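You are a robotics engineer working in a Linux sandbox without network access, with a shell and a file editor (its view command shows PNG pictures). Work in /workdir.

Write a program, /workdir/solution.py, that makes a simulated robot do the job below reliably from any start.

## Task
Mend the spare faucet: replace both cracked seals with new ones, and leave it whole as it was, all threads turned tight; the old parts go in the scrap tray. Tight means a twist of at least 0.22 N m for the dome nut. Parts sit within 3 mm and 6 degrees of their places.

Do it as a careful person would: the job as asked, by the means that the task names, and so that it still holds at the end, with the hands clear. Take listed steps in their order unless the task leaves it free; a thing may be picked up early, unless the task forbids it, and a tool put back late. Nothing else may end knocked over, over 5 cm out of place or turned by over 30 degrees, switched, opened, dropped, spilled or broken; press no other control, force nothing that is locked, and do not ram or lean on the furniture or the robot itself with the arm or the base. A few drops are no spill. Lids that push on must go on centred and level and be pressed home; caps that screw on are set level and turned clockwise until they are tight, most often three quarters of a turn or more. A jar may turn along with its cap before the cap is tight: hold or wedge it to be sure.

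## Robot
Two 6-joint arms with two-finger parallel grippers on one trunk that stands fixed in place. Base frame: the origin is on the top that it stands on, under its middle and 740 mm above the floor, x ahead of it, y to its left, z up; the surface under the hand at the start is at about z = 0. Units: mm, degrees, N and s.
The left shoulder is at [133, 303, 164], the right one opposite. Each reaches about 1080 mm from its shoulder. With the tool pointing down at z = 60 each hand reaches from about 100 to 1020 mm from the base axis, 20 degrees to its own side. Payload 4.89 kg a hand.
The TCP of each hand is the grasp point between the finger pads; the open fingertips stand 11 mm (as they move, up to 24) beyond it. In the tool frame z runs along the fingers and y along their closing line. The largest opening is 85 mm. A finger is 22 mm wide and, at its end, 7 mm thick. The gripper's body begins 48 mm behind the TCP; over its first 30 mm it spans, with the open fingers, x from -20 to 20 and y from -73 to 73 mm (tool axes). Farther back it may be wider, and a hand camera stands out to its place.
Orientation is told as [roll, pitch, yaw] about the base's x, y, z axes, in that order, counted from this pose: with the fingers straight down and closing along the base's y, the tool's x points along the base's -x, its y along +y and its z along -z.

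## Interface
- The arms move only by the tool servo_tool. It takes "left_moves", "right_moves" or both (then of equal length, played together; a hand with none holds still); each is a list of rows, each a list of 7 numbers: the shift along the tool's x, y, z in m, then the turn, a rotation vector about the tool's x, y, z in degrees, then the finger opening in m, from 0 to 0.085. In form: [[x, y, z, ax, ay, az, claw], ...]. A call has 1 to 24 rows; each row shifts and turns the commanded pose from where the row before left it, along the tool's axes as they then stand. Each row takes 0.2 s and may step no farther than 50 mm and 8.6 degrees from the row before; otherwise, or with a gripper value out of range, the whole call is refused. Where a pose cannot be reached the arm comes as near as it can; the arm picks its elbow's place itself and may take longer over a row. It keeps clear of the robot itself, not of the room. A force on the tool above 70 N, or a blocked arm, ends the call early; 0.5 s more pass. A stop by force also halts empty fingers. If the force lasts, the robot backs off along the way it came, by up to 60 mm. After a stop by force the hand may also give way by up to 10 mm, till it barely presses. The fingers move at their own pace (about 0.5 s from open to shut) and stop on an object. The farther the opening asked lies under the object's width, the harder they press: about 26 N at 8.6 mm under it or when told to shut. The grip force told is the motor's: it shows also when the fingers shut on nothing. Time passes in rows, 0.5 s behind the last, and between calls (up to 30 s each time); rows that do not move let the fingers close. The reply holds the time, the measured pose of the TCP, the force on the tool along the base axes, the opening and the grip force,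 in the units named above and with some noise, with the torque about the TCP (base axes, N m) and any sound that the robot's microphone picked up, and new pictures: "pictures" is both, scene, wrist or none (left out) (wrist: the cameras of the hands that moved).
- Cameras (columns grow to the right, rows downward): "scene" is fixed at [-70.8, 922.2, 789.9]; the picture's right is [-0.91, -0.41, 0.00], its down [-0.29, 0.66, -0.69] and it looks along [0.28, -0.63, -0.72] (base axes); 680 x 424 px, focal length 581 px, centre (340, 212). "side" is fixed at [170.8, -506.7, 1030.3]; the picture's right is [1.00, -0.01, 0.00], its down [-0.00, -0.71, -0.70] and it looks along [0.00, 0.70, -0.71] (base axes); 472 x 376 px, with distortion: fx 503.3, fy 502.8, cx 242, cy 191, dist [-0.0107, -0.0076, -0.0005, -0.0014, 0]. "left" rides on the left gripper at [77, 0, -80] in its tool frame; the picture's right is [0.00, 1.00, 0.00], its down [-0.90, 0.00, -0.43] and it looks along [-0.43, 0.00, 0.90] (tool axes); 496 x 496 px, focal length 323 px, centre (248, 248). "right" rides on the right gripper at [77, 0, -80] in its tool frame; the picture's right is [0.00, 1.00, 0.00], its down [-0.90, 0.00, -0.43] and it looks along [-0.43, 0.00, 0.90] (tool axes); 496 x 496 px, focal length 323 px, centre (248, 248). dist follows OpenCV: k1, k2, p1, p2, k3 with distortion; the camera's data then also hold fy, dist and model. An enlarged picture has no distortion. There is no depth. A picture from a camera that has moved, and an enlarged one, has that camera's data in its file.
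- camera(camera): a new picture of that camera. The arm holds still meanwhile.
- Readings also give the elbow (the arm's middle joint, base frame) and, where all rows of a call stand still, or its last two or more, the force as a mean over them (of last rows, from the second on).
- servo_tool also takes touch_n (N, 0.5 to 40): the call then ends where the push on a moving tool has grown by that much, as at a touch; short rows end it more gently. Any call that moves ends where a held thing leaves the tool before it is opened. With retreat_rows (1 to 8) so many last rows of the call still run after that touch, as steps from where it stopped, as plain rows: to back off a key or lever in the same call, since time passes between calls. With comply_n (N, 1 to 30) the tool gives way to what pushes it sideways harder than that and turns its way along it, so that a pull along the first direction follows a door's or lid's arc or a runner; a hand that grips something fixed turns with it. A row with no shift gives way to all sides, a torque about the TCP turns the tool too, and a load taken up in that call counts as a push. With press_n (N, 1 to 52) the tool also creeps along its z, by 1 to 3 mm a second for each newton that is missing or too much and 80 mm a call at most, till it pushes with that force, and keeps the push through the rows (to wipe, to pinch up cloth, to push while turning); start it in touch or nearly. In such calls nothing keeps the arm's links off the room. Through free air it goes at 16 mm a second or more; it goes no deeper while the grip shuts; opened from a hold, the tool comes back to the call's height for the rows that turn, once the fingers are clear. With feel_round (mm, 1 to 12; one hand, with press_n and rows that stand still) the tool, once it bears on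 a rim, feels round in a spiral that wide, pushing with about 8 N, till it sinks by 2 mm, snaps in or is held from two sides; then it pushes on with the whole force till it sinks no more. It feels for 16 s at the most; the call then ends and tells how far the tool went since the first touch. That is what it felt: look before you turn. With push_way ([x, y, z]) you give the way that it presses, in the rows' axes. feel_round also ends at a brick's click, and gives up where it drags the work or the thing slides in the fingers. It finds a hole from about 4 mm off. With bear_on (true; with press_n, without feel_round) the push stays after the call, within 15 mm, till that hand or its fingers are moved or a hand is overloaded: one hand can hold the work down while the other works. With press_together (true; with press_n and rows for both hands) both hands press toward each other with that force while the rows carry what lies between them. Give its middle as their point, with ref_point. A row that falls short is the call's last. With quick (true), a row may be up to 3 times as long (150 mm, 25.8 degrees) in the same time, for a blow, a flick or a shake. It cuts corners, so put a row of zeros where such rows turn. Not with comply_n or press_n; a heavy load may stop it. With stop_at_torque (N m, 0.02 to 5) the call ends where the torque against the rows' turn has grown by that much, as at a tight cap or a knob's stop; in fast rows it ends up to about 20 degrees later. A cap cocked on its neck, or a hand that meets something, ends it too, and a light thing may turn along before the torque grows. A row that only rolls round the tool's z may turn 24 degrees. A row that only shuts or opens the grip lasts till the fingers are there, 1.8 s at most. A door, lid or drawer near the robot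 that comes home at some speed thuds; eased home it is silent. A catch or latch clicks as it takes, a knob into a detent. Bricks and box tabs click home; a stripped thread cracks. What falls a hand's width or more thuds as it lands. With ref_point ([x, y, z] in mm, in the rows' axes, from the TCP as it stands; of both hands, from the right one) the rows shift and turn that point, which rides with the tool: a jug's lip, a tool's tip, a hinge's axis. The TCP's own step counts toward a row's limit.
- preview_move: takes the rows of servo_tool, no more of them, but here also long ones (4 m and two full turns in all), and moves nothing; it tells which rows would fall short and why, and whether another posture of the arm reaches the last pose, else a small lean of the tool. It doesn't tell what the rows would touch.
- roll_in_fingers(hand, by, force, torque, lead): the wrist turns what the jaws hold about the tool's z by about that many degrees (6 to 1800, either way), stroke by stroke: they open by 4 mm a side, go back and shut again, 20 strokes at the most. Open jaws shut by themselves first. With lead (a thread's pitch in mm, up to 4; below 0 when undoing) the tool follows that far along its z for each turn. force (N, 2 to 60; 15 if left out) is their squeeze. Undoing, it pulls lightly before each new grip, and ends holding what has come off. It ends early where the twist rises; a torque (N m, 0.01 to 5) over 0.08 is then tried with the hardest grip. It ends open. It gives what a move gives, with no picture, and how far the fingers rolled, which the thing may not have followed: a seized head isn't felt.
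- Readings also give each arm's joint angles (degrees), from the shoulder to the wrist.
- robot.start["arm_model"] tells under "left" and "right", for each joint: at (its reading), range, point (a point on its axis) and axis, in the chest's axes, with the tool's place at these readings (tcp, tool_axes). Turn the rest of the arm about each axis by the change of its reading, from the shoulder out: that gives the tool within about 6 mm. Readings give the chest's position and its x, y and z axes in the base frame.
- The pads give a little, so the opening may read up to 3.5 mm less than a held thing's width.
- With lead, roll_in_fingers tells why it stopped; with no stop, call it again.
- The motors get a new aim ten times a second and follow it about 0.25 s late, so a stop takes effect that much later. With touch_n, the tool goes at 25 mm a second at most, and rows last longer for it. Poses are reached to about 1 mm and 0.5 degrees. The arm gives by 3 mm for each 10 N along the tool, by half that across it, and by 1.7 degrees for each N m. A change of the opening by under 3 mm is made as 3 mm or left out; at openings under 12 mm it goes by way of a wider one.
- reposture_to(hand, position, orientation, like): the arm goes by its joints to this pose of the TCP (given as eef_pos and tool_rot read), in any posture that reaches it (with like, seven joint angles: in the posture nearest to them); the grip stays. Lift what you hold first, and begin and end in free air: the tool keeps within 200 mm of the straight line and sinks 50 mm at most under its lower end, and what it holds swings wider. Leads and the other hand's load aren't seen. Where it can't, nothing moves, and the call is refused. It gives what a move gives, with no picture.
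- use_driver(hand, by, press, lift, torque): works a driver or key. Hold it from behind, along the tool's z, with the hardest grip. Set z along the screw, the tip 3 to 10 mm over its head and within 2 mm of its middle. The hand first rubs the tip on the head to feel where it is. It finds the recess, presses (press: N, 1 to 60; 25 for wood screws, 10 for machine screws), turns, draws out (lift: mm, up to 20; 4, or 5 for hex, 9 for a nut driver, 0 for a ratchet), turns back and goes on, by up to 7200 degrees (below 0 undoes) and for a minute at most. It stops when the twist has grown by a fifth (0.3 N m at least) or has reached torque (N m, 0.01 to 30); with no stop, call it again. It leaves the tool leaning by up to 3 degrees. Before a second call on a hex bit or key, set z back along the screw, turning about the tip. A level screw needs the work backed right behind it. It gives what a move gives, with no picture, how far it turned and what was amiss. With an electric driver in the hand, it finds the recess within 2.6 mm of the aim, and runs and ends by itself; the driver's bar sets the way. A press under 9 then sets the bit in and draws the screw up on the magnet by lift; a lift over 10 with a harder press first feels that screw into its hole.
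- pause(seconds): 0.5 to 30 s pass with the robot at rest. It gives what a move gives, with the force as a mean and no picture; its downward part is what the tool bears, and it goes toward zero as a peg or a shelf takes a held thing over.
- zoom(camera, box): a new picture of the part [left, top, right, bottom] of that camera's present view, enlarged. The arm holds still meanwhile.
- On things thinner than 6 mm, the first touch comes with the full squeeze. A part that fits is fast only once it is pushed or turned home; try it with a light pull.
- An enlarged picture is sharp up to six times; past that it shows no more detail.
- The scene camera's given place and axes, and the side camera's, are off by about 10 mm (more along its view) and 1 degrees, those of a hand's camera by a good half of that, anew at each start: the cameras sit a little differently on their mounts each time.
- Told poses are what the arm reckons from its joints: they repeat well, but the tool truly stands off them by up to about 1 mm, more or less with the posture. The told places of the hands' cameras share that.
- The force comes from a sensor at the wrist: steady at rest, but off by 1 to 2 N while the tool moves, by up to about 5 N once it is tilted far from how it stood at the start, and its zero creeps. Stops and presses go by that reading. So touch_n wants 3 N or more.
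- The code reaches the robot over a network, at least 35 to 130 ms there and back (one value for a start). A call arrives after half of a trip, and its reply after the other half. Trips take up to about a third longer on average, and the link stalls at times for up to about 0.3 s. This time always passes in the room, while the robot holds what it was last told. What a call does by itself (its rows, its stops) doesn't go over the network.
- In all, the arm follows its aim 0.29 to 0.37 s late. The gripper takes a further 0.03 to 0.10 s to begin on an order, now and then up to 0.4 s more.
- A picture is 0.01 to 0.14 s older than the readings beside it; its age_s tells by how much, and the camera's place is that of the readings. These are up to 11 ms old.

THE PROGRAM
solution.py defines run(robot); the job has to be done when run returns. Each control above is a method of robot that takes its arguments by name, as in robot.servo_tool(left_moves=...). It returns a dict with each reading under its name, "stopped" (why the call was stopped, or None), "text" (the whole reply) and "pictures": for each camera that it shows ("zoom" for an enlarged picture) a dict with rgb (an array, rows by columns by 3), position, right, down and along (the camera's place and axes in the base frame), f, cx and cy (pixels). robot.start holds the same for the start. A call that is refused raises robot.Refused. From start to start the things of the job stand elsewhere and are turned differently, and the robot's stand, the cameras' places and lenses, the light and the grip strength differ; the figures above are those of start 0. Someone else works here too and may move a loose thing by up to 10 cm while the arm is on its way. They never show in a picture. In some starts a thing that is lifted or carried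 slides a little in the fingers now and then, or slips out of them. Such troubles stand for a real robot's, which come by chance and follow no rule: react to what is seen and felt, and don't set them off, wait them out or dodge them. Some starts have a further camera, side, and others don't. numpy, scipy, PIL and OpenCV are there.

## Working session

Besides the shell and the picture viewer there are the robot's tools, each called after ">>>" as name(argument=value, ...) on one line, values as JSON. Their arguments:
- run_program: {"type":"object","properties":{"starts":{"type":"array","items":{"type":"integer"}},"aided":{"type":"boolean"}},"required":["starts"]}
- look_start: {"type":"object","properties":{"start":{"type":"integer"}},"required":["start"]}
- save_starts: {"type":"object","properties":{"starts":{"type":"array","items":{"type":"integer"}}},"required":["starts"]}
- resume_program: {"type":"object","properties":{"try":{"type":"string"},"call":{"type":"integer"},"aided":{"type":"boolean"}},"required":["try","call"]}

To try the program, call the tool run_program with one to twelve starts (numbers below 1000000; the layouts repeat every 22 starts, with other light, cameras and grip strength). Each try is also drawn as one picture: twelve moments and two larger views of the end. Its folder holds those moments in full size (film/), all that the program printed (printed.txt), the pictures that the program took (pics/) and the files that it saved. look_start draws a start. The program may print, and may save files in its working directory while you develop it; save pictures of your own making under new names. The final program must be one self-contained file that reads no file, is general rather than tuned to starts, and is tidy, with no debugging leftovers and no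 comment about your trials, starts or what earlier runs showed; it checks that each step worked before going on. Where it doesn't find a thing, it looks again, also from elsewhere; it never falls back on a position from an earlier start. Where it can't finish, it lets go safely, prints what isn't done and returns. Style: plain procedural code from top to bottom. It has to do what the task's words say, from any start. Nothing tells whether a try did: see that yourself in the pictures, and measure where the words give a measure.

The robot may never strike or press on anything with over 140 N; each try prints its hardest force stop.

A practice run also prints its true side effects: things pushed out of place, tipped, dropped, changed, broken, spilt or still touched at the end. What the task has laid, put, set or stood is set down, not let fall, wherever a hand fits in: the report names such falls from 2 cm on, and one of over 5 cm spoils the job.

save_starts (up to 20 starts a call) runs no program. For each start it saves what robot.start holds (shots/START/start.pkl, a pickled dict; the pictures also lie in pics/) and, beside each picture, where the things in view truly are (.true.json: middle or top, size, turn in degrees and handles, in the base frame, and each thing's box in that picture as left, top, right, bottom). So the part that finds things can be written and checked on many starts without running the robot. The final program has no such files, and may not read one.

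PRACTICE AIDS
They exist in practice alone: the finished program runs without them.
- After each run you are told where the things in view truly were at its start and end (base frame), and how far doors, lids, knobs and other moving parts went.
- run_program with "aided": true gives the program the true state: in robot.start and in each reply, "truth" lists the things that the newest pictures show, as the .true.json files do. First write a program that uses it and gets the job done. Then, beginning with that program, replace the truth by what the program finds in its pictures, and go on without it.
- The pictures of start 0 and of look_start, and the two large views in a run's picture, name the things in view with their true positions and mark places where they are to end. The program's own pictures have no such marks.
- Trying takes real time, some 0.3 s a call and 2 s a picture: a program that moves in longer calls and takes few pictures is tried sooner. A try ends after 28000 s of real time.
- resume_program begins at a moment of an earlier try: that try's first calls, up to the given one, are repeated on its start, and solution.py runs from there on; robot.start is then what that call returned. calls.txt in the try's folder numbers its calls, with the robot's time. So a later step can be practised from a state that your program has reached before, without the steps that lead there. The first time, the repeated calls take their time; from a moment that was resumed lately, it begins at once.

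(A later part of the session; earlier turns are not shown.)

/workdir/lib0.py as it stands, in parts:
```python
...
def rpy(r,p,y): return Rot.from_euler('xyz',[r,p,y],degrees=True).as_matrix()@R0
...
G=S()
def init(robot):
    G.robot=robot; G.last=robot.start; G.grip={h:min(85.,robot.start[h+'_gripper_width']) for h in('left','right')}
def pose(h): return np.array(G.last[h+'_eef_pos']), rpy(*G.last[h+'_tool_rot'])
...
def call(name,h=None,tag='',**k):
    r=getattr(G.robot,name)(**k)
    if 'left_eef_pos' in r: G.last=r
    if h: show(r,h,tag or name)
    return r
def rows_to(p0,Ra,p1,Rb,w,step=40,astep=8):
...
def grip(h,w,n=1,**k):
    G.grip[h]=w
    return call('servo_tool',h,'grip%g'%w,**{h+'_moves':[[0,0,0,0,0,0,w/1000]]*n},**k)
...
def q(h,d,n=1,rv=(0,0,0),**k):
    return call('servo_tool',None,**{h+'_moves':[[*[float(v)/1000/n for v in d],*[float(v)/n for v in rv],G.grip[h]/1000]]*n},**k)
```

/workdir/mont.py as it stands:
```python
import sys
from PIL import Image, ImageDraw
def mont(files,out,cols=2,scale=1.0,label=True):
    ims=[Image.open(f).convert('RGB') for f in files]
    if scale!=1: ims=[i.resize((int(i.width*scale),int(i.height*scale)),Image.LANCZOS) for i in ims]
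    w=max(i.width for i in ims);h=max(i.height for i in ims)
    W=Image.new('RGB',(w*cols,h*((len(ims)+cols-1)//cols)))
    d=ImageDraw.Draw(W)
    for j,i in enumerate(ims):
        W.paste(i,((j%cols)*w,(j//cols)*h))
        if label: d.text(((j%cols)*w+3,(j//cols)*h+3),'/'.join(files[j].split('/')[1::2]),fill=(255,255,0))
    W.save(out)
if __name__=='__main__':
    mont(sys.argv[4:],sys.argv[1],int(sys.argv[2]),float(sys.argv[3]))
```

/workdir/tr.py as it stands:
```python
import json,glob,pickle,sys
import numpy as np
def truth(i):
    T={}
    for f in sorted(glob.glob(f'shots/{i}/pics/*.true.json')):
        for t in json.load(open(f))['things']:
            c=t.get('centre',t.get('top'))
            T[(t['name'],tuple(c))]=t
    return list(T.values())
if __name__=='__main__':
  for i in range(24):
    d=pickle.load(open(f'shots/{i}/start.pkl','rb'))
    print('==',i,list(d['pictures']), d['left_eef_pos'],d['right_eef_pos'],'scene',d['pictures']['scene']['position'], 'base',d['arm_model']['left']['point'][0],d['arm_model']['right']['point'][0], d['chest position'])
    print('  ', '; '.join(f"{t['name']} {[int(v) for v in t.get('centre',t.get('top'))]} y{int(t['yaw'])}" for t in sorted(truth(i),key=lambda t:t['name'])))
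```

```bash
cd /workdir; ls shots/0 shots/0/pics; cat shots/0/pics/000_scene.true.json | head -c 3000; python3 -c "
import pickle
s=pickle.load(open('shots/0/start.pkl','rb'))
print(s['arm_model']); print(s['text'])
for k,v in s['pictures'].items(): print(k,{a:(b if a!='rgb' else b.shape) for a,b in v.items()})
"
```

```text
shots/0:
pics
start.pkl

shots/0/pics:
000_left.json
000_left.png
000_left.true.json
000_right.json
000_right.png
000_right.true.json
000_scene.json
000_scene.png
000_scene.true.json
000_side.json
000_side.png
000_side.true.json
{"time_s": 0.0, "things": [{"name": "seal", "centre": [78.0, 102.0, 5.0], "size": [36.0, 36.0, 10.0], "yaw": 112.0, "tilt": 0, "foot_top_z": [0.0, 10.0], "box": [428, 183, 447, 199]}, {"name": "swivel spout", "centre": [226.0, 455.0, 89.0], "size": [188.0, 46.0, 78.0], "yaw": -114.0, "tilt": 0, "foot_top_z": [50.0, 128.0], "box": [234, 231, 333, 326]}, {"name": "seal", "centre": [356.0, 307.0, 5.0], "size": [36.0, 36.0, 10.0], "yaw": 36.0, "tilt": 0, "foot_top_z": [0.0, 10.0], "box": [252, 212, 272, 229]}, {"name": "dome nut", "centre": [255.0, 520.0, 115.0], "size": [40.0, 40.0, 27.0], "yaw": -90.0, "tilt": 0, "foot_top_z": [102.0, 129.0], "box": [232, 274, 261, 304]}, {"name": "cracked seal", "centre": [255.0, 520.0, 97.0], "size": [36.0, 36.0, 10.0], "yaw": -90.0, "tilt": 0, "foot_top_z": [92.0, 102.0], "box": [236, 297, 260, 306]}, {"name": "fix scrap", "top": [138.0, 256.0, 4.0], "size": [124.0, 94.0], "yaw": -43.0}, {"name": "spares block", "centre": [250.0, 45.0, 10.0], "size": [140.0, 64.0, 20.0], "yaw": -90.0, "tilt": 0, "foot_top_z": [0.0, 20.0]}, {"name": "leaflet", "centre": [577.0, 265.0, 133.0], "size": [420.0, 193.0, 265.0], "yaw": -99.0, "tilt": 0, "foot_top_z": [0.0, 265.0], "box": [24, 27, 275, 265]}, {"name":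 "vent cap", "centre": [315.0, -175.0, 8.0], "size": [40.0, 40.0, 16.0], "yaw": -90.0, "tilt": 0, "foot_top_z": [0.0, 16.0], "box": [366, 81, 376, 96]}, {"name": "seedling pot", "centre": [240.0, -215.0, 24.0], "size": [49.0, 49.0, 48.0], "yaw": -90.0, "tilt": 0, "foot_top_z": [0.0, 48.0]}, {"name": "seedling pot", "centre": [313.0, -255.0, 24.0], "size": [49.0, 49.0, 48.0], "yaw": -90.0, "tilt": 0, "foot_top_z": [0.0, 48.0], "box": [377, 53, 383, 68]}]}{'left': {'at': [-31.77, -8.56, 0.0, 102.77, 94.14, 90.09, -31.74], 'range': [[-170.0, 170.0], [-95.0, 112.0], [0.0, 0.0], [2.0, 164.0], [-66.0, 273.0], [-170.0, 170.0], [-175.0, 175.0]], 'point': [[60.0, 420.0, 0.0], [132.7, 302.7, 0.0], [132.7, 302.7, 0.0], [9.9, 380.7, 420.3], [342.3, 586.6, 391.5], [409.1, 478.6, 391.5], [494.0, 531.4, 291.4]], 'axis': [[0.0, 0.0, -1.0], [-0.5266, 0.8501, 0.0], [0.0, 0.0, 0.0], [-0.5266, 0.8501, 0.0], [0.5266, -0.8501, 0.0], [0.8501, 0.5266, -0.0012], [0.0019, -0.0007, 1.0]], 'slides': [False, False, False, False, False, False, False], 'tcp': [493.7, 531.5, 149.4], 'tool_axes': [[-1.0, -0.0007, 0.0019], [-0.0007, 1.0, 0.0007], [-0.0019, 0.0007, -1.0]]}, 'right': {'at': [41.02, 7.64, 0.0, 83.55, 91.22, 90.02, 41.05], 'range': [[-170.0, 170.0], [-95.0, 112.0], [0.0, 0.0], [2.0, 164.0], [-66.0, 273.0], [-170.0, 170.0], [-175.0, 175.0]], 'point': [[60.0, -420.0, 0.0], [-30.6, -315.9, 0.0], [-30.6, -315.9, 0.0], [98.0, -377.6, 421.3], [393.7, -120.4, 413.1], [310.4, -24.6, 413.1], [385.9, 41.1, 313.1]], 'axis': [[0.0, 0.0, 1.0], [-0.6564, 0.7545, 0.0], [0.0, 0.0, 0.0], [-0.6564, 0.7545, 0.0], [0.6564, -0.7545, 0.0], [-0.7545, -0.6564, -0.0004], [0.0005, 0.0001, -1.0]], 'slides': [False, False, False, False, False, False, False], 'tcp': [385.9, 41.1, 171.1], 'tool_axes': [[-1.0, 0.0005, -0.0005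], [0.0005, 1.0, 0.0001], [0.0005, 0.0001, -1.0]]}}
time_s: 0.0
left_eef_pos: [493.7, 531.7, 313.5]
left_tool_rot: [0.0, 0.1, 0.0]
left_ft_force: [0.0, 0.0, 0.0]
left_torque: [0.0, 0.0, 0.0]
left_gripper_width: 85.2
left_gripper_force: 0.0
left_joint angles: [-31.8, -8.6, 0.0, 102.8, 94.1, 90.1, -31.7]
left_elbow: [9.9, 381.2, 583.9]
right_eef_pos: [385.8, 41.1, 335.1]
right_tool_rot: [0.0, 0.0, 0.0]
right_ft_force: [0.0, 0.0, 0.0]
right_torque: [0.0, 0.0, 0.0]
right_gripper_width: 85.2
right_gripper_force: 0.1
right_joint angles: [41.0, 7.6, 0.0, 83.6, 91.2, 90.0, 41.0]
right_elbow: [98.0, -377.9, 584.9]
chest position: [-0.0, 0.1, 164.1]
chest axes: [[1.0, 0.0, 0.0], [0.0, 1.0, 0.0], [0.0, 0.0, 1.0]]
scene {'position': array([-70.8, 922.2, 789.9]), 'right': array([-0.9133, -0.4073,  0.    ]), 'down': array([-0.2933,  0.6577, -0.6939]), 'along': array([ 0.2826, -0.6337, -0.7201]), 'f': 581.3, 'cx': 340.0, 'cy': 212.0, 'age_s': 0.029, 'rgb': (424, 680, 3)}
right {'position': array([309.3,  41. , 414.9]), 'right': array([6.0e-04, 1.0e+00, 1.1e-03]), 'down': array([ 0.9024, -0.001 ,  0.4309]), 'along': array([ 4.309e-01,  8.000e-04, -9.024e-01]), 'f': 322.8, 'cx': 248.0, 'cy': 248.0, 'age_s': 0.038, 'rgb': (496, 496, 3)}
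left {'position': array([416.4, 531.1, 393.3]), 'right': array([-3.0e-04,  1.0e+00,  1.9e-03]), 'down': array([ 9.035e-01, -6.000e-04,  4.286e-01]), 'along': array([ 0.4286,  0.0019, -0.9035]), 'f': 322.8, 'cx': 248.0, 'cy': 248.0, 'age_s': 0.027, 'rgb': (496, 496, 3)}
side {'position': array([ 170.8, -506.7, 1030.3]), 'right': array([ 1.   , -0.005,  0.   ]), 'down': array([-0.0036, -0.7116, -0.7026]), 'along': array([ 0.0035,  0.7026, -0.7116]), 'f': 503.3, 'cx': 242.0, 'cy': 191.0, 'fy': 502.8, 'dist': array([-0.0107, -0.0076, -0.0005, -0.0014,  0.    ]), 'model': 'radial', 'age_s': 0.046, 'rgb': (376, 472, 3)}
```

```bash
cd /workdir; python3 -c "
from tr import truth
import numpy as np
for i in range(22):
    T=truth(i)
    g=lambda n:[t for t in T if t['name']==n]
    s=[tuple(int(v) for v in t['centre'][:2]) for t in g('seal')]
    tr=g('fix scrap')[0]; lf=g('leaflet')[0]; nut=g('dome nut')[0]
    r=lambda p:int(np.hypot(p[0]-60,p[1]-420))
    print(i,'post',int(nut['centre'][1]),'seals',[(p,r(p)) for p in s],'tray',[int(v) for v in tr['top'][:2]],int(tr['yaw']),r(tr['top']),'leaf',[int(v) for v in lf['centre'][:2]],int(lf['yaw']))
"; python3 mont.py pics/m.png 2 1.0 shots/13/pics/000_scene.png shots/13/pics/000_side.png shots/12/pics/000_scene.png shots/12/pics/000_side.png
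```

```text
0 post 520 seals [((78, 102), 318), ((356, 307), 316)] tray [138, 256] -43 181 leaf [577, 265] -99
1 post 620 seals [((445, 573), 414), ((226, 7), 445)] tray [205, 379] 96 150 leaf [503, 315] -89
2 post 520 seals [((391, 203), 395), ((360, 386), 301)] tray [147, 213] -99 224 leaf [571, 267] -83
3 post 520 seals [((342, 36), 476), ((146, 144), 289)] tray [162, 296] -8 160 leaf [423, 327] -94
4 post 520 seals [((106, 59), 363), ((147, 155), 278)] tray [219, 295] 76 202 leaf [463, 327] -72
5 post 520 seals [((99, 157), 265), ((58, 274), 146)] tray [301, 252] -132 293 leaf [504, 267] -93
6 post 620 seals [((333, 39), 468), ((347, 164), 384)] tray [315, 302] 167 280 leaf [517, 400] -91
7 post 620 seals [((336, 232), 333), ((325, 151), 377)] tray [255, 396] 82 196 leaf [524, 312] -103
8 post 520 seals [((247, 336), 205), ((334, 74), 441)] tray [153, 208] 72 231 leaf [514, 345] -111
9 post 520 seals [((307, 328), 263), ((238, 283), 224)] tray [145, 167] 100 266 leaf [491, 316] -90
10 post 520 seals [((86, 200), 221), ((183, -100), 534)] tray [212, 274] -41 210 leaf [573, 263] -79
11 post 620 seals [((345, 178), 373), ((392, 404), 332)] tray [184, 312] -84 164 leaf [571, 325] -96
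12 post 520 seals [((175, 320), 152), ((31, 171), 250)] tray [312, 261] -94 297 leaf [598, 294] -84
13 post 620 seals [((170, 367), 122), ((235, 278), 225)] tray [302, 415] 36 242 leaf [516, 275] -91
14 post 520 seals [((212, 191), 274), ((346, 91), 435)] tray [347, 335] -90 299 leaf [552, 302] -84
15 post 520 seals [((347, 113), 420), ((103, 179), 244)] tray [164, 304] -179 155 leaf [587, 252] -99
16 post 520 seals [((323, 191), 348), ((162, 50), 383)] tray [181, 221] 165 232 leaf [550, 307] -77
17 post 620 seals [((140, 133), 297), ((390, 116), 448)] tray [229, 354] -56 181 leaf [564, 327] -94
18 post 620 seals [((339, 251), 326), ((104, 144), 279)] tray [199, 324] 41 168 leaf [572, 332] -102
19 post 620 seals [((207, 427), 147), ((259, 300), 232)] tray [141, 181] 89 252 leaf [491, 410] -86
20 post 520 seals [((365, 87), 451), ((167, 227), 220)] tray [288, 204] -23 314 leaf [572, 330] -84
21 post 520 seals [((97, 91), 331), ((214, -73), 516)] tray [226, 246] -151 240 leaf [455, 307] -93
```

View /workdir/pics/m.png

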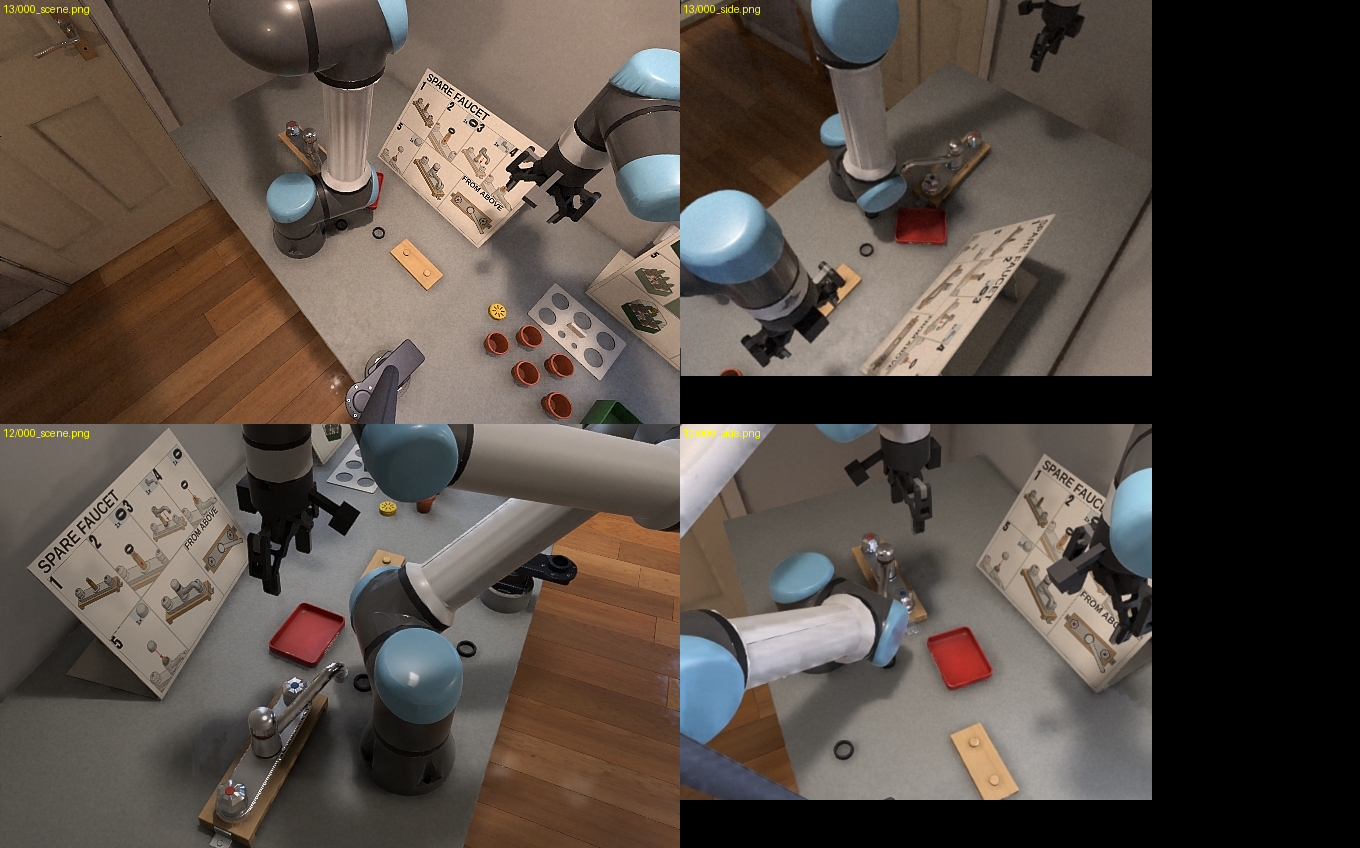

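```bash
cd /workdir; cat > exp.py <<'EOF'
def go(h,p,w,step=10,**k):
    G.grip[h]=w
    return call('servo_tool',None,left_moves=rows_to(*pose(h),np.array(p,float),rpy(0,0,0),w,step),**k)
def obj(near=None):
    r=G.robot.camera(camera='left')
    ts=[t for t in r.get('truth',[]) if t['name']=='cracked seal']
    return min(ts,key=lambda t:np.linalg.norm(np.array(t['centre'])-pose('left')[0])) if ts else None
def st(tag):
    t=obj(); h='left'; p=pose(h)[0]
    print(tag,'p',p,'w',G.last[h+'_gripper_width'],G.last[h+'_gripper_force'],'F',G.last[h+'_ft_force'],'obj',t and (t['centre'],t['tilt'],np.round(np.array(t['centre'])-p,1).tolist()),(G.last['stopped'] or '')[:40])
    return t
def put_back(h):
    for k in range(4):
        t=obj(); c=np.array(t['centre']); p=pose(h)[0]
        if np.hypot(c[0]-255,c[1]-620)>8: return False
        if c[2]<51: return True
        if c[2]>118:
            d=p[2]-c[2]
            go(h,[255,620,p[2]+25],G.grip[h],20); go(h,[380,700,p[2]+25],G.grip[h],30); go(h,[380,700,d+8],G.grip[h],20); go(h,[380,700,d+5.5],G.grip[h],5); go(h,pose(h)[0],60)
            go(h,[380,700,60],60,30)
            t=st('  table'); c=t['centre']
            go(h,[c[0],c[1],24],50,20); go(h,[c[0],c[1],24],33); st('  picked')
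            go(h,[c[0],c[1],160],33,30); go(h,[255,620,160],33,30); go(h,[255,620,145],33,10); st('  over')
            go(h,[255,620,69],33,6,touch_n=8); st('  down'); go(h,pose(h)[0],50)
        else:
            go(h,pose(h)[0],50)
            go(h,[255,620,c[2]+10],50,20); go(h,pose(h)[0],30); st('  regrip cocked'); q(h,[0,0,-50],2); st('  lifted')
    return False
def run(robot):
    init(robot)
    h='left'; G.grip[h]=50
    for w,n,quick in ((0,4,0),(0,1,0),(25,1,0),(30,1,0),(30,1,1),(34,1,0),(34,1,1),(0,1,1),(15,2,0)):
        go(h,[255,620,66.8],50)
        G.grip[h]=w; q(h,[0,0,0])
        q(h,[0,0,-30],3)
        st('w%g n%d quick%d before'%(w,n,quick))
        if quick: call('servo_tool',None,left_moves=[[0,0,-.1,0,0,0,w/1000]],quick=True)
        else: call('servo_tool',None,left_moves=[[0,0,-.05/n,0,0,0,w/1000]]*n+[[0,0,-.03/n,0,0,0,w/1000]]*n)
        st('     after')
        if not put_back(h): print('lost'); return
EOF
cat lib0.py exp.py > solution.py
```

```text
(no output)
```

>>> resume_program(try="015_start7", call=131, aided=true)

```text
start 7: the program ran to its end; ended at 182 s after 25 calls; force stops 1, the hardest at 76 N; side effects: fix worn0 was dropped, not set down; picture: runs/019_start7/film.png
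truly, at the start (base frame, mm): seal middle [336.0, 232.0, 5.0], turned -139.0 degrees; swivel spout middle [226.0, 555.0, 89.0], turned -114.0 degrees; seal middle [325.0, 151.0, 5.0], turned 162.0 degrees; dome nut middle [255.0, 620.0, 115.0], turned -90.0 degrees; cracked seal middle [255.0, 620.0, 97.0], turned -90.0 degrees; fix scrap top [255.0, 396.0, 4.0], turned 82.0 degrees; vent cap middle [315.0, -75.0, 8.0], turned -90.0 degrees; seedling pot middle [313.0, -155.0, 24.0], turned -90.0 degrees; seedling pot middle [240.0, -115.0, 24.0], turned -90.0 degrees; spares block middle [250.0, 145.0, 10.0], turned -90.0 degrees; seedling pot middle [240.0, -195.0, 24.0], turned -90.0 degrees; leaflet middle [524.0, 312.0, 133.0], turned -103.0 degrees; seedling pot middle [313.0, -235.0, 24.0], turned -90.0 degrees
truly, at the end (base frame, mm): seal middle [336.0, 232.0, 5.0], turned -139.0 degrees; seal middle [325.0, 151.0, 5.0], turned 162.0 degrees; dome nut middle [381.0, 745.0, 14.0], turned 60.0 degrees; cracked seal middle [360.0, 626.0, 5.0], turned -131.0 degrees; cracked seal middle [264.0, 388.0, 9.0], turned -91.0 degrees; fix scrap top [255.0, 396.0, 4.0], turned 82.0 degrees; scrap tray middle [255.0, 396.0, 11.0], turned 82.0 degrees; vent cap middle [315.0, -75.0, 8.0], turned -90.0 degrees; leaflet middle [524.0, 312.0, 133.0], turned -103.0 degrees; seedling pot middle [313.0, -155.0, 24.0], turned -90.0 degrees; seedling pot middle [240.0, -115.0, 24.0], turned -90.0 degrees; spares block middle [250.0, 145.0, 10.0], turned -90.0 degrees; seedling pot middle [240.0, -195.0, 24.0], turned -90.0 degrees; seedling pot middle [313.0, -235.0, 24.0], turned -90.0 degrees
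w0 n4 quick0 before p [254.8 620.   96.8] w 36.1 32.8 F [0.3, -0.1, -1.2] obj ([255.0, 620.0, 79.0], 0, [0.2, 0.0, -17.8]) 
     after p [254.6 619.1 176.4] w 17.6 32.9 F [-0.3, 0.4, -0.3] obj ([256.0, 619.0, 155.0], 4, [1.4, -0.1, -21.4]) 
  table p [379.9 700.1  59.1] w 60.5 0.1 F [0.0, 0.0, -0.9] obj ([382.0, 686.0, 5.0], 180, [2.1, -14.1, -54.1]) 
  picked p [382.2 685.6  24.6] w 34.1 0.8 F [-0.6, 0.2, 0.6] obj ([382.0, 686.0, 5.0], 180, [-0.2, 0.4, -19.6]) 
  over p [254.6 619.9 145.6] w 33.2 0.1 F [0.1, 0.4, 0.4] obj ([360.0, 626.0, 5.0], 0, [105.4, 6.1, -140.6]) 
  down p [254.7 620.1  68.6] w 33.2 0.0 F [-0.4, 0.1, 0.1] obj ([360.0, 626.0, 5.0], 0, [105.3, 5.9, -63.6]) 
lost
```

```bash
cd /workdir; cat runs/019_start7/calls.txt | tail -26 | cut -c1-200; cat > exp.py <<'EOF'
def go(h,p,w,step=10,**k):
    G.grip[h]=w
    return call('servo_tool',None,left_moves=rows_to(*pose(h),np.array(p,float),rpy(0,0,0),w,step),**k)
def obj(near=None):
    r=G.robot.camera(camera='left')
    ts=[t for t in r.get('truth',[]) if t['name']=='cracked seal']
    return min(ts,key=lambda t:np.linalg.norm(np.array(t['centre'])-pose('left')[0])) if ts else None
def st(tag):
    t=obj(); h='left'; p=pose(h)[0]
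    print(tag,'p',p,'w',G.last[h+'_gripper_width'],G.last[h+'_gripper_force'],'obj',t and (t['centre'],t['tilt'],np.round(np.array(t['centre'])-p,1).tolist()),(G.last['stopped'] or '')[:40])
    return t
def put_back(h,w2):
    for k in range(4):
        t=obj(); c=np.array(t['centre']); p=pose(h)[0]
        if np.hypot(c[0]-255,c[1]-620)>8: return False
        if c[2]<51: return True
        if c[2]>118:
            d=p[2]-c[2]
            go(h,[370,620,p[2]],G.grip[h],30); go(h,[370,620,d+8],G.grip[h],20); st('  carried'); go(h,[370,620,max(24,d+5.5)],G.grip[h],5); go(h,pose(h)[0],60)
            t=st('  table'); c=t['centre']
            go(h,[c[0],c[1],24],50,20); go(h,[c[0],c[1],24],w2); st('  picked %g'%w2)
            go(h,[c[0],c[1],160],w2,30); st('  up'); go(h,[255,620,160],w2,30); go(h,[255,620,145],w2,10); st('  over')
            go(h,[255,620,69],w2,6,touch_n=8); st('  down'); go(h,pose(h)[0],50)
        else:
            go(h,pose(h)[0],50)
            go(h,[255,620,c[2]+10],50,20); go(h,pose(h)[0],0); st('  regrip cocked'); q(h,[0,0,-80],4); st('  lifted')
    return False
def run(robot):
    init(robot)
    h='left'; G.grip[h]=50
    for w,n,w2 in ((0,4,30),(0,1,31),(0,2,32),(0,8,33),(20,2,30),(0,4,28),(0,4,30)):
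        go(h,[255,620,66.8],50)
        G.grip[h]=w; q(h,[0,0,0])
        q(h,[0,0,-30],3)
        call('servo_tool',None,left_moves=[[0,0,-.05/n,0,0,0,w/1000]]*n+[[0,0,-.03/n,0,0,0,w/1000]]*n)
        st('w%g n%d after'%(w,n))
        if not put_back(h,w2): print('lost'); return
EOF
cat lib0.py exp.py > solution.py
```

```text
131 153.3 s servo_tool
132 154.2 s servo_tool
133 155.9 s servo_tool
134 157.2 s servo_tool
135 157.3 s camera
136 159.7 s servo_tool
137 159.7 s camera
138 159.8 s camera
139 160.9 s servo_tool
140 162.7 s servo_tool
141 165.2 s servo_tool
142 166.4 s servo_tool
143 168.3 s servo_tool
144 169.3 s servo_tool
145 169.3 s camera
146 170.5 s servo_tool
147 172.0 s servo_tool
148 172.1 s camera
149 173.8 s servo_tool
150 175.5 s servo_tool
151 176.6 s servo_tool
152 176.7 s camera
153 180.5 s servo_tool
154 180.6 s camera
155 182.2 s servo_tool
156 182.2 s camera
```

>>> resume_program(try="015_start7", call=131, aided=true)

```text
start 7: the program ran to its end; ended at 204 s after 48 calls; force stops 0; side effects: none; picture: runs/020_start7/film.png
truly, at the start (base frame, mm): seal middle [336.0, 232.0, 5.0], turned -139.0 degrees; swivel spout middle [226.0, 555.0, 89.0], turned -114.0 degrees; seal middle [325.0, 151.0, 5.0], turned 162.0 degrees; dome nut middle [255.0, 620.0, 115.0], turned -90.0 degrees; cracked seal middle [255.0, 620.0, 97.0], turned -90.0 degrees; fix scrap top [255.0, 396.0, 4.0], turned 82.0 degrees; vent cap middle [315.0, -75.0, 8.0], turned -90.0 degrees; seedling pot middle [313.0, -155.0, 24.0], turned -90.0 degrees; seedling pot middle [240.0, -115.0, 24.0], turned -90.0 degrees; spares block middle [250.0, 145.0, 10.0], turned -90.0 degrees; seedling pot middle [240.0, -195.0, 24.0], turned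 -90.0 degrees; leaflet middle [524.0, 312.0, 133.0], turned -103.0 degrees; seedling pot middle [313.0, -235.0, 24.0], turned -90.0 degrees
truly, at the end (base frame, mm): seal middle [336.0, 232.0, 5.0], turned -139.0 degrees; seal middle [325.0, 151.0, 5.0], turned 162.0 degrees; dome nut middle [380.0, 721.0, 14.0], turned 59.0 degrees; cracked seal middle [369.0, 619.0, 5.0], turned -82.0 degrees; cracked seal middle [264.0, 388.0, 9.0], turned -91.0 degrees; fix scrap top [255.0, 396.0, 4.0], turned 82.0 degrees; scrap tray middle [255.0, 396.0, 11.0], turned 82.0 degrees; vent cap middle [315.0, -75.0, 8.0], turned -90.0 degrees; leaflet middle [524.0, 312.0, 133.0], turned -103.0 degrees; seedling pot middle [313.0, -155.0, 24.0], turned -90.0 degrees; seedling pot middle [240.0, -115.0, 24.0], turned -90.0 degrees; spares block middle [250.0, 145.0, 10.0], turned -90.0 degrees; seedling pot middle [240.0, -195.0, 24.0], turned -90.0 degrees; seedling pot middle [313.0, -235.0, 24.0], turned -90.0 degrees
w0 n4 after p [254.4 619.  177.1] w 17.6 32.5 obj ([255.0, 619.0, 155.0], 2, [0.6, 0.0, -22.1]) 
  carried p [368.4 620.2  29.7] w 17.6 32.9 obj ([369.0, 620.0, 8.0], 2, [0.6, -0.2, -21.7]) 
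  table p [369.9 620.1  27.8] w 60.5 0.0 obj ([370.0, 620.0, 5.0], 0, [0.1, -0.1, -22.8]) 
  picked 30 p [370.3 620.4  24.2] w 28.8 2.2 obj ([370.0, 620.0, 5.0], 0, [-0.3, -0.4, -19.2]) 
  up p [369.8 618.5 159.8] w 28.8 1.2 obj ([369.0, 618.0, 140.0], 1, [-0.8, -0.5, -19.8]) 
  over p [255.4 620.  145.3] w 28.8 2.1 obj ([255.0, 620.0, 126.0], 0, [-0.4, 0.0, -19.3]) 
  down p [255.1 620.1 118.7] w 35.6 16.5 obj ([255.0, 620.0, 100.0], 1, [-0.1, -0.1, -18.7]) stopped in row 6 (left hand): the force 
w0 n1 after p [254.8 619.3 176.7] w 17.6 32.5 obj ([255.0, 619.0, 154.0], 2, [0.2, -0.3, -22.7]) 
  carried p [369.5 620.1  30.2] w 17.6 32.4 obj ([369.0, 620.0, 8.0], 2, [-0.5, -0.1, -22.2]) 
  table p [369.4 620.1  28. ] w 60.5 0.1 obj ([369.0, 620.0, 5.0], 0, [-0.4, -0.1, -23.0]) 
  picked 31 p [368.8 619.4  23.4] w 29.7 1.6 obj ([369.0, 620.0, 5.0], 0, [0.2, 0.6, -18.4]) 
  up p [369.2 619.5 160. ] w 32.3 0.0 obj ([369.0, 619.0, 5.0], 0, [-0.2, -0.5, -155.0]) 
  over p [254.4 620.3 145.4] w 32.3 0.1 obj ([369.0, 619.0, 5.0], 0, [114.6, -1.3, -140.4]) 
  down p [255.2 620.5  68.7] w 32.3 0.1 obj ([369.0, 619.0, 5.0], 0, [113.8, -1.5, -63.7]) 
lost
```

```bash
cd /workdir; tail -3 runs/020_start7/calls.txt; cat > exp.py <<'EOF'
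def go(h,p,w,step=10,**k):
    G.grip[h]=w
    return call('servo_tool',None,left_moves=rows_to(*pose(h),np.array(p,float),rpy(0,0,0),w,step),**k)
def obj(near=None):
    r=G.robot.camera(camera='left')
    ts=[t for t in r.get('truth',[]) if t['name']=='cracked seal']
    return min(ts,key=lambda t:np.linalg.norm(np.array(t['centre'])-pose('left')[0])) if ts else None
def wf(): return (G.last['left_gripper_width'],G.last['left_gripper_force'])
def run(robot):
    init(robot)
    h='left'
    go(h,[255,620,160],50,30); go(h,[369,619,160],50,30)
    for w in (35,34,33,32,31,30,28):
        G.grip[h]=50; q(h,[0,0,0]); a=wf(); G.grip[h]=w; L=[]
        for k in range(3): q(h,[0,0,0]); L.append(wf())
        print('air',w,a,L)
    c=[369,619]
    for w in (34,33,32,31,30,28,34,33,32,31,30):
        go(h,[c[0],c[1],25.5],50,30); go(h,[c[0],c[1],25.5],50,30); G.grip[h]=w; L=[]
        for k in range(2): q(h,[0,0,0]); L.append(wf())
        q(h,[0,0,-12],2); L.append(wf())
        for k in range(2): q(h,[0,40,0],1); L.append(wf()); q(h,[0,-40,0],1); L.append(wf())
        t=obj(); c=t['centre']
        print('ring',w,L,np.round(np.array(c)-pose(h)[0],1),t['tilt'])
        q(h,[0,0,11],2); G.grip[h]=50; q(h,[0,0,0])
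EOF
cat lib0.py exp.py > solution.py
```

```text
177 202.0 s camera
178 203.6 s servo_tool
179 203.7 s camera
```

>>> resume_program(try="020_start7", call=178, aided=true)

```text
start 7: the program ran to its end; ended at 356 s after 162 calls; force stops 0; side effects: none; picture: runs/021_start7/film.png
truly, at the start (base frame, mm): seal middle [336.0, 232.0, 5.0], turned -139.0 degrees; swivel spout middle [226.0, 555.0, 89.0], turned -114.0 degrees; seal middle [325.0, 151.0, 5.0], turned 162.0 degrees; dome nut middle [255.0, 620.0, 115.0], turned -90.0 degrees; cracked seal middle [255.0, 620.0, 97.0], turned -90.0 degrees; fix scrap top [255.0, 396.0, 4.0], turned 82.0 degrees; vent cap middle [315.0, -75.0, 8.0], turned -90.0 degrees; seedling pot middle [313.0, -155.0, 24.0], turned -90.0 degrees; seedling pot middle [240.0, -115.0, 24.0], turned -90.0 degrees; spares block middle [250.0, 145.0, 10.0], turned -90.0 degrees; seedling pot middle [240.0, -195.0, 24.0], turned -90.0 degrees; leaflet middle [524.0, 312.0, 133.0], turned -103.0 degrees; seedling pot middle [313.0, -235.0, 24.0], turned -90.0 degrees
truly, at the end (base frame, mm): seal middle [336.0, 232.0, 5.0], turned -139.0 degrees; swivel spout middle [503.0, 807.0, 28.0], turned -6.0 degrees; seal middle [325.0, 151.0, 5.0], turned 162.0 degrees; dome nut middle [399.0, 871.0, 14.0], turned 29.0 degrees; cracked seal middle [367.0, 850.0, 5.0], turned -92.0 degrees; cracked seal middle [264.0, 388.0, 9.0], turned -91.0 degrees; fix scrap top [255.0, 396.0, 4.0], turned 82.0 degrees; vent cap middle [315.0, -75.0, 8.0], turned -90.0 degrees; seedling pot middle [313.0, -155.0, 24.0], turned -90.0 degrees; seedling pot middle [240.0, -115.0, 24.0], turned -90.0 degrees; spares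 block middle [250.0, 145.0, 10.0], turned -90.0 degrees; seedling pot middle [240.0, -195.0, 24.0], turned -90.0 degrees; leaflet middle [524.0, 312.0, 133.0], turned -103.0 degrees; scrap tray middle [255.0, 396.0, 11.0], turned 82.0 degrees; seedling pot middle [313.0, -235.0, 24.0], turned -90.0 degrees
air 35 (50.4, 0.1) [(35.2, 0.0), (35.2, 0.1), (35.2, 0.0)]
air 34 (50.4, 0.1) [(34.3, 0.0), (34.3, 0.0), (34.3, 0.0)]
air 33 (50.4, 0.0) [(33.2, 0.0), (33.2, 0.1), (33.2, 0.0)]
air 32 (50.4, 0.2) [(32.3, 0.0), (32.3, 0.1), (32.3, 0.0)]
air 31 (50.4, 0.1) [(31.2, 0.0), (31.2, 0.1), (31.2, 0.0)]
air 30 (50.4, 0.1) [(30.4, 0.1), (30.4, 0.1), (30.4, 0.2)]
air 28 (50.4, 0.1) [(28.4, 0.0), (28.4, 0.1), (28.4, 0.1)]
ring 34 [(34.8, 1.0), (34.8, 0.7), (34.8, 1.2), (34.8, 0.4), (34.3, 0.1), (34.3, 0.0), (34.3, 0.1)] [  0.4  16.6 -31.9] 0
ring 33 [(33.2, 0.0), (33.2, 0.2), (33.2, 0.1), (33.2, 0.1), (33.2, 0.1), (33.2, 0.0), (33.2, 0.0)] [  1.4  23.1 -32.5] 0
ring 32 [(31.9, 0.0), (31.9, 0.1), (31.9, 0.0), (31.9, 0.1), (31.9, 0.0), (31.9, 0.0), (31.9, 0.1)] [  0.4  21.4 -32.2] 0
ring 31 [(31.2, 0.0), (31.2, 0.1), (31.2, 0.1), (31.2, 0.2), (31.2, 0.1), (31.2, 0.1), (31.2, 0.0)] [ -0.8  19.6 -32.7] 0
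ring 30 [(29.9, 0.1), (29.9, 0.0), (29.9, 0.0), (29.9, 0.1), (29.9, 0.1), (29.9, 0.0), (29.9, 0.0)] [ -1.   22.  -32.7] 0
ring 28 [(27.9, 0.2), (27.9, 0.1), (27.9, 0.1), (27.9, 0.2), (27.9, 0.2), (27.9, 0.1), (27.9, 0.0)] [ -0.8  17.1 -32.2] 0
ring 34 [(34.1, 0.1), (34.1, 0.1), (34.1, 0.0), (34.1, 0.1), (34.1, 0.0), (34.1, 0.1), (34.1, 0.1)] [  1.   22.9 -31.8] 0
ring 33 [(33.2, 0.1), (33.2, 0.0), (33.2, 0.0), (32.8, 0.0), (33.2, 0.0), (33.2, 0.0), (33.2, 0.0)] [  0.   22.9 -33. ] 0
ring 32 [(31.9, 0.0), (31.9, 0.2), (31.9, 0.0), (31.9, 0.1), (31.9, 0.0), (31.9, 0.0), (31.9, 0.1)] [  1.3  22.1 -32.7] 0
ring 31 [(30.8, 0.0), (30.8, 0.0), (30.8, 0.0), (30.8, 0.1), (30.8, 0.2), (30.8, 0.1), (30.8, 0.1)] [ -1.8  20.  -32.6] 0
ring 30 [(29.9, 0.0), (29.9, 0.0), (29.9, 0.0), (29.9, 0.1), (29.9, 0.2), (29.9, 0.1), (29.9, 0.1)] [  0.2  19.2 -32.4] 0
```

```bash
cd /workdir; cat > exp.py <<'EOF'
def go(h,p,w,step=10,**k):
    G.grip[h]=w
    return call('servo_tool',None,left_moves=rows_to(*pose(h),np.array(p,float),rpy(0,0,0),w,step),**k)
def obj():
    r=G.robot.camera(camera='left')
    ts=[t for t in r.get('truth',[]) if t['name']=='seal']
    return min(ts,key=lambda t:np.linalg.norm(np.array(t['centre'])-pose('left')[0])) if ts else None
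def wf(): return '%.1f/%.1f%s'%(G.last['left_gripper_width'],G.last['left_gripper_force'],'!' if G.last['stopped'] else '')
def run(robot):
    init(robot)
    h='left'
    call('servo_tool',None,right_moves=[[0,-.05,0,0,0,0,.085]]*5)
    go(h,[350,500,330],50,45); go(h,[336,250,200],50,45)
    c=[336,232]
    for w in (34,33,32,31,30,28,33,32,31,30):
        go(h,[c[0],c[1],60],50,30); t=obj(); c=t['centre']; go(h,[c[0],c[1],60],50,30); go(h,[c[0],c[1],24.5],50,20); G.grip[h]=w; L=[]
        for k in range(2): q(h,[0,0,0]); L.append(wf())
        q(h,[0,0,-10],2); L.append(wf())
        for d,n in (((0,30,0),3),((30,0,0),3),((0,0,-30),3),((0,40,0),1),((40,0,0),1),((0,0,-40),1)):
            q(h,d,n); L.append(wf()); q(h,-np.array(d),n); L.append(wf())
            if G.last['left_gripper_force']<.25: break
        t=obj(); c=t['centre']
        print('ring',w,' '.join(L),np.round(np.array(c)-pose(h)[0],1),t['tilt'])
        q(h,[0,0,9],2,touch_n=6); G.grip[h]=50; q(h,[0,0,0]); q(h,[0,0,-35],1)
EOF
cat lib0.py exp.py > solution.py
```

```text
(no output)
```

>>> run_program(starts=[7,29], aided=true)

```text
start 7: the program ran to its end; ended at 138 s after 143 calls; force stops 0; side effects: none; picture: runs/022_start7/film.png
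truly, at the start (base frame, mm): seal middle [336.0, 232.0, 5.0], turned -139.0 degrees; swivel spout middle [226.0, 555.0, 89.0], turned -114.0 degrees; seal middle [325.0, 151.0, 5.0], turned 162.0 degrees; dome nut middle [255.0, 620.0, 115.0], turned -90.0 degrees; cracked seal middle [255.0, 620.0, 97.0], turned -90.0 degrees; fix scrap top [255.0, 396.0, 4.0], turned 82.0 degrees; vent cap middle [315.0, -75.0, 8.0], turned -90.0 degrees; seedling pot middle [313.0, -155.0, 24.0], turned -90.0 degrees; seedling pot middle [240.0, -115.0, 24.0], turned -90.0 degrees; spares block middle [250.0, 145.0, 10.0], turned -90.0 degrees; seedling pot middle [240.0, -195.0, 24.0], turned -90.0 degrees; leaflet middle [524.0, 312.0, 133.0], turned -103.0 degrees; seedling pot middle [313.0, -235.0, 24.0], turned -90.0 degrees
truly, at the end (base frame, mm): seal middle [335.0, 276.0, 5.0], turned -135.0 degrees; swivel spout middle [226.0, 555.0, 89.0], turned -114.0 degrees; seal middle [325.0, 151.0, 5.0], turned 162.0 degrees; dome nut middle [255.0, 620.0, 115.0], turned -90.0 degrees; cracked seal middle [255.0, 620.0, 97.0], turned -90.0 degrees; fix scrap top [255.0, 396.0, 4.0], turned 82.0 degrees; spares block middle [250.0, 145.0, 10.0], turned -90.0 degrees; scrap tray middle [255.0, 396.0, 11.0], turned 82.0 degrees; leaflet middle [524.0, 312.0, 133.0], turned -103.0 degrees; vent cap middle [315.0, -75.0, 8.0], turned -90.0 degrees; seedling pot middle [313.0, -235.0, 24.0], turned -90.0 degrees; seedling pot middle [313.0, -155.0, 24.0], turned -90.0 degrees; pot deck middle [435.0, -225.0, 13.0], turned -90.0 degrees; seedling pot middle [240.0, -195.0, 24.0], turned -90.0 degrees; seedling pot middle [240.0, -275.0, 24.0], turned -90.0 degrees; seedling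 pot middle [240.0, -115.0, 24.0], turned -90.0 degrees
ring 34 34.8/1.4 34.8/1.1 34.8/1.3 34.8/1.5 34.8/1.1 34.8/0.7 34.8/1.5 34.8/1.8 34.8/1.9 34.8/1.4 34.8/1.3 34.8/1.7 34.8/0.8 34.8/0.9 34.8/0.8 [ -0.7   0.2 -21. ] 1
ring 33 33.2/0.9 33.2/1.3 33.2/0.8 33.2/0.8 32.8/0.2 [  0.2  10.9 -28.8] 0
ring 32 32.3/1.5 32.3/0.9 32.3/1.2 31.7/0.1 31.7/0.0 [ -0.1   7.8 -29.4] 0
ring 31 31.7/2.0 31.7/1.8 31.7/1.6 30.8/0.2 30.8/0.0 [  0.2   6.2 -28.9] 0
ring 30 30.4/1.8 30.4/1.9 30.8/1.9 29.7/0.0 29.7/0.1 [  0.7   2.3 -29. ] 0
ring 28 28.8/2.0 28.4/1.2 28.4/1.6 27.5/0.1 27.5/0.0 [  0.5   0.4 -29. ] 0
ring 33 33.2/1.7 33.2/1.3 33.7/1.4 32.8/0.1 32.8/0.1 [ -1.3  -0.3 -30. ] 0
ring 32 32.3/1.6 32.3/1.7 32.8/1.7 31.7/0.0 31.7/0.1 [ -0.5   2.8 -29.8] 0
ring 31 31.7/1.6 31.7/1.9 31.7/1.9 30.8/0.1 30.8/0.1 [ -0.1   2.8 -29.5] 0
ring 30 30.8/1.3 30.4/1.4 30.4/1.5 29.7/0.0 29.7/0.0 [  0.5   8.5 -28.8] 0

start 29: the program ran to its end; ended at 151 s after 143 calls; force stops 0; side effects: none; picture: runs/022_start29/film.png
truly, at the start (base frame, mm): seal middle [336.0, 232.0, 5.0], turned -139.0 degrees; swivel spout middle [226.0, 555.0, 89.0], turned -114.0 degrees; seal middle [325.0, 151.0, 5.0], turned 162.0 degrees; dome nut middle [255.0, 620.0, 115.0], turned -90.0 degrees; cracked seal middle [255.0, 620.0, 97.0], turned -90.0 degrees; fix scrap top [255.0, 396.0, 4.0], turned 82.0 degrees; vent cap middle [315.0, -75.0, 8.0], turned -90.0 degrees; seedling pot middle [313.0, -155.0, 24.0], turned -90.0 degrees; seedling pot middle [240.0, -115.0, 24.0], turned -90.0 degrees; spares block middle [250.0, 145.0, 10.0], turned -90.0 degrees; leaflet middle [524.0, 312.0, 133.0], turned -103.0 degrees; seedling pot middle [240.0, -195.0, 24.0], turned -90.0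 degrees; seedling pot middle [313.0, -235.0, 24.0], turned -90.0 degrees; pot deck middle [435.0, -225.0, 13.0], turned -90.0 degrees
truly, at the end (base frame, mm): seal middle [337.0, 292.0, 5.0], turned -136.0 degrees; swivel spout middle [226.0, 555.0, 89.0], turned -114.0 degrees; seal middle [325.0, 151.0, 5.0], turned 162.0 degrees; dome nut middle [255.0, 620.0, 115.0], turned -90.0 degrees; fix scrap top [255.0, 396.0, 4.0], turned 82.0 degrees; scrap tray middle [255.0, 396.0, 11.0], turned 82.0 degrees; leaflet middle [524.0, 312.0, 133.0], turned -103.0 degrees; spares block middle [250.0, 145.0, 10.0], turned -90.0 degrees; seedling pot middle [313.0, -235.0, 24.0], turned -90.0 degrees; seedling pot middle [313.0, -155.0, 24.0], turned -90.0 degrees; pot deck middle [435.0, -225.0, 13.0], turned -90.0 degrees; seedling pot middle [240.0, -195.0, 24.0], turned -90.0 degrees; seedling pot middle [240.0, -275.0, 24.0], turned -90.0 degrees; vent cap middle [315.0, -75.0, 8.0], turned -90.0 degrees; seedling pot middle [240.0, -115.0, 24.0], turned -90.0 degrees; leaflet middle [630.0, -400.0, 133.0], turned -90.0 degrees
ring 34 34.8/0.9 34.8/0.8 34.8/1.2 34.5/0.2 34.5/0.0 [ -0.1  11.3 -29.3] 0
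ring 33 33.6/0.0 33.6/0.9 33.6/1.4 33.6/1.0 33.6/1.0 33.6/1.2 33.6/1.0 33.6/1.3 33.6/1.3 33.6/1.0 33.6/1.2 33.6/1.6 33.6/1.3 33.6/1.2 33.6/1.3 [  0.1  -0.7 -19.2] 0
ring 32 32.5/1.6 31.9/1.2 32.5/1.2 31.6/0.1 31.6/0.0 [  1.9   2.7 -29.7] 0
ring 31 31.6/1.9 31.3/2.0 31.6/2.1 30.7/0.0 30.7/0.0 [ -0.6  -1.1 -30. ] 0
ring 30 29.9/0.8 30.4/1.5 30.7/1.7 29.6/0.0 29.6/0.0 [  0.2   0.  -29. ] 0
ring 28 28.4/1.8 28.7/2.2 28.1/1.4 27.5/0.1 27.5/0.1 [ -0.5  -0.2 -28.8] 0
ring 33 34.5/0.8 33.1/0.1! 33.9/1.2 33.1/0.0 33.1/0.0 [ -0.2  29.5 -29.1] 0
ring 32 32.8/1.6 32.8/1.9 32.8/1.9 31.9/0.1 31.9/0.1 [  0.6  12.  -29. ] 0
ring 31 31.6/0.8 31.9/1.9 31.9/2.2 31.3/0.1 31.3/0.1 [  1.4   5.7 -29. ] 0
ring 30 30.4/1.2 31.3/2.5 31.3/1.2 29.9/0.0 29.9/0.1 [  0.3   0.5 -29.7] 0
```

```bash
cd /workdir; cat > exp.py <<'EOF'
def go(h,p,w,step=10,**k):
    G.grip[h]=w
    return call('servo_tool',None,left_moves=rows_to(*pose(h),np.array(p,float),rpy(0,0,0),w,step),**k)
def obj():
    r=G.robot.camera(camera='left')
    ts=[t for t in r.get('truth',[]) if t['name']=='seal']
    return min(ts,key=lambda t:np.linalg.norm(np.array(t['centre'])-pose('left')[0])) if ts else None
def wf(): return '%.1f/%.1f%s'%(G.last['left_gripper_width'],G.last['left_gripper_force'],'!' if G.last['stopped'] else '')
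def od():
    t=obj(); return '(dz%.1f t%d)'%(t['centre'][2]-pose('left')[0][2],t['tilt'])
def run(robot):
    init(robot)
    h='left'
    call('servo_tool',None,right_moves=[[0,-.05,0,0,0,0,.085]]*5)
    go(h,[350,500,330],50,45); go(h,[336,250,200],50,45)
    c=[336,232]
    for w in (32,30,28,33,24,20):
        go(h,[c[0],c[1],60],50,30); t=obj(); c=t['centre']; go(h,[c[0],c[1],60],50,30); go(h,[c[0],c[1],24.5],50,20); G.grip[h]=w; L=[]
        q(h,[0,0,0]); L.append(wf())
        if w in (30,20): robot.zoom(camera='left',box=[148,200,348,400])
        q(h,[0,0,-15],3); L.append(wf()+od())
        for nm,d,n in (('wait',(0,0,0),10),('x',(30,0,0),3),('z',(0,0,-30),3),('X',(40,0,0),1),('y10',(0,10,0),5),('y25',(0,20,0),4),('y50',(0,30,0),3),('y200',(0,40,0),1)):
            q(h,d,n); L.append(nm+' '+wf()); q(h,-np.array(d),n); L.append(wf()+od())
            if G.last['left_gripper_force']<.25: break
        print('ring',w,' '.join(L))
        q(h,[0,0,14],2,touch_n=6); G.grip[h]=50; q(h,[0,0,0]); q(h,[0,0,-35],1)
EOF
cat lib0.py exp.py > solution.py
```

```text
(no output)
```

>>> run_program(starts=[29], aided=true)

```text
start 29: the program ran to its end; ended at 143 s after 125 calls; force stops 0; side effects: none; picture: runs/023_start29/film.png
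truly, at the start (base frame, mm): seal middle [336.0, 232.0, 5.0], turned -139.0 degrees; swivel spout middle [226.0, 555.0, 89.0], turned -114.0 degrees; seal middle [325.0, 151.0, 5.0], turned 162.0 degrees; dome nut middle [255.0, 620.0, 115.0], turned -90.0 degrees; cracked seal middle [255.0, 620.0, 97.0], turned -90.0 degrees; fix scrap top [255.0, 396.0, 4.0], turned 82.0 degrees; vent cap middle [315.0, -75.0, 8.0], turned -90.0 degrees; seedling pot middle [313.0, -155.0, 24.0], turned -90.0 degrees; seedling pot middle [240.0, -115.0, 24.0], turned -90.0 degrees; spares block middle [250.0, 145.0, 10.0], turned -90.0 degrees; leaflet middle [524.0, 312.0, 133.0], turned -103.0 degrees; seedling pot middle [240.0, -195.0, 24.0], turned -90.0 degrees; seedling pot middle [313.0, -235.0, 24.0], turned -90.0 degrees; pot deck middle [435.0, -225.0, 13.0], turned -90.0 degrees
truly, at the end (base frame, mm): seal middle [336.0, 226.0, 5.0], turned -135.0 degrees; swivel spout middle [226.0, 555.0, 89.0], turned -114.0 degrees; seal middle [325.0, 151.0, 5.0], turned 162.0 degrees; dome nut middle [255.0, 620.0, 115.0], turned -90.0 degrees; fix scrap top [255.0, 396.0, 4.0], turned 82.0 degrees; spares block middle [250.0, 145.0, 10.0], turned -90.0 degrees; scrap tray middle [255.0, 396.0, 11.0], turned 82.0 degrees; leaflet middle [524.0, 312.0, 133.0], turned -103.0 degrees; vent cap middle [315.0, -75.0, 8.0], turned -90.0 degrees; seedling pot middle [313.0, -235.0, 24.0], turned -90.0 degrees; seedling pot middle [313.0, -155.0, 24.0], turned -90.0 degrees; pot deck middle [435.0, -225.0, 13.0], turned -90.0 degrees; seedling pot middle [240.0, -115.0, 24.0], turned -90.0 degrees; seedling pot middle [240.0, -195.0, 24.0], turned -90.0 degrees; seedling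 pot middle [240.0, -275.0, 24.0], turned -90.0 degrees; leaflet middle [630.0, -400.0, 133.0], turned -90.0 degrees
ring 32 31.9/1.4 31.6/1.2(dz-23.0 t0) wait 31.3/0.1 31.3/0.1(dz-34.0 t0)
ring 30 31.3/1.8 31.3/1.7(dz-33.6 t3) wait 30.4/0.0 30.4/0.0(dz-34.6 t0)
ring 28 29.3/1.7 28.4/0.0(dz-34.2 t0) wait 28.4/0.0 28.4/0.1(dz-34.2 t0)
ring 33 33.6/1.6 33.9/2.0(dz-23.3 t0) wait 33.1/0.1 33.1/0.0(dz-34.3 t0)
ring 24 25.2/2.6 25.2/2.6(dz-19.2 t0) wait 25.2/2.7 25.2/2.6(dz-19.2 t0) x 25.2/1.9 25.2/3.0(dz-19.8 t0) z 25.2/3.2 25.2/2.5(dz-19.4 t0) X 25.2/2.7 25.2/2.4(dz-19.4 t0) y10 25.2/2.8 25.2/2.8(dz-20.1 t0) y25 25.2/2.6 25.2/2.8(dz-19.4 t0) y50 25.2/2.6 25.2/2.5(dz-19.1 t0) y200 25.2/2.5 25.2/2.5(dz-19.0 t0)
ring 20 21.5/5.0 21.5/5.0(dz-19.7 t0) wait 21.5/5.4 21.5/5.6(dz-19.7 t0) x 21.5/5.2 21.5/4.9(dz-20.5 t0) z 21.5/5.3 21.5/5.4(dz-20.0 t0) X 21.5/5.0 21.5/5.6(dz-20.1 t0) y10 21.5/5.1 21.5/5.0(dz-19.6 t0) y25 21.5/5.1 21.5/4.7(dz-20.5 t0) y50 21.5/5.5 21.5/4.8(dz-20.2 t0) y200 21.5/5.3 21.5/5.5(dz-20.2 t0)
```

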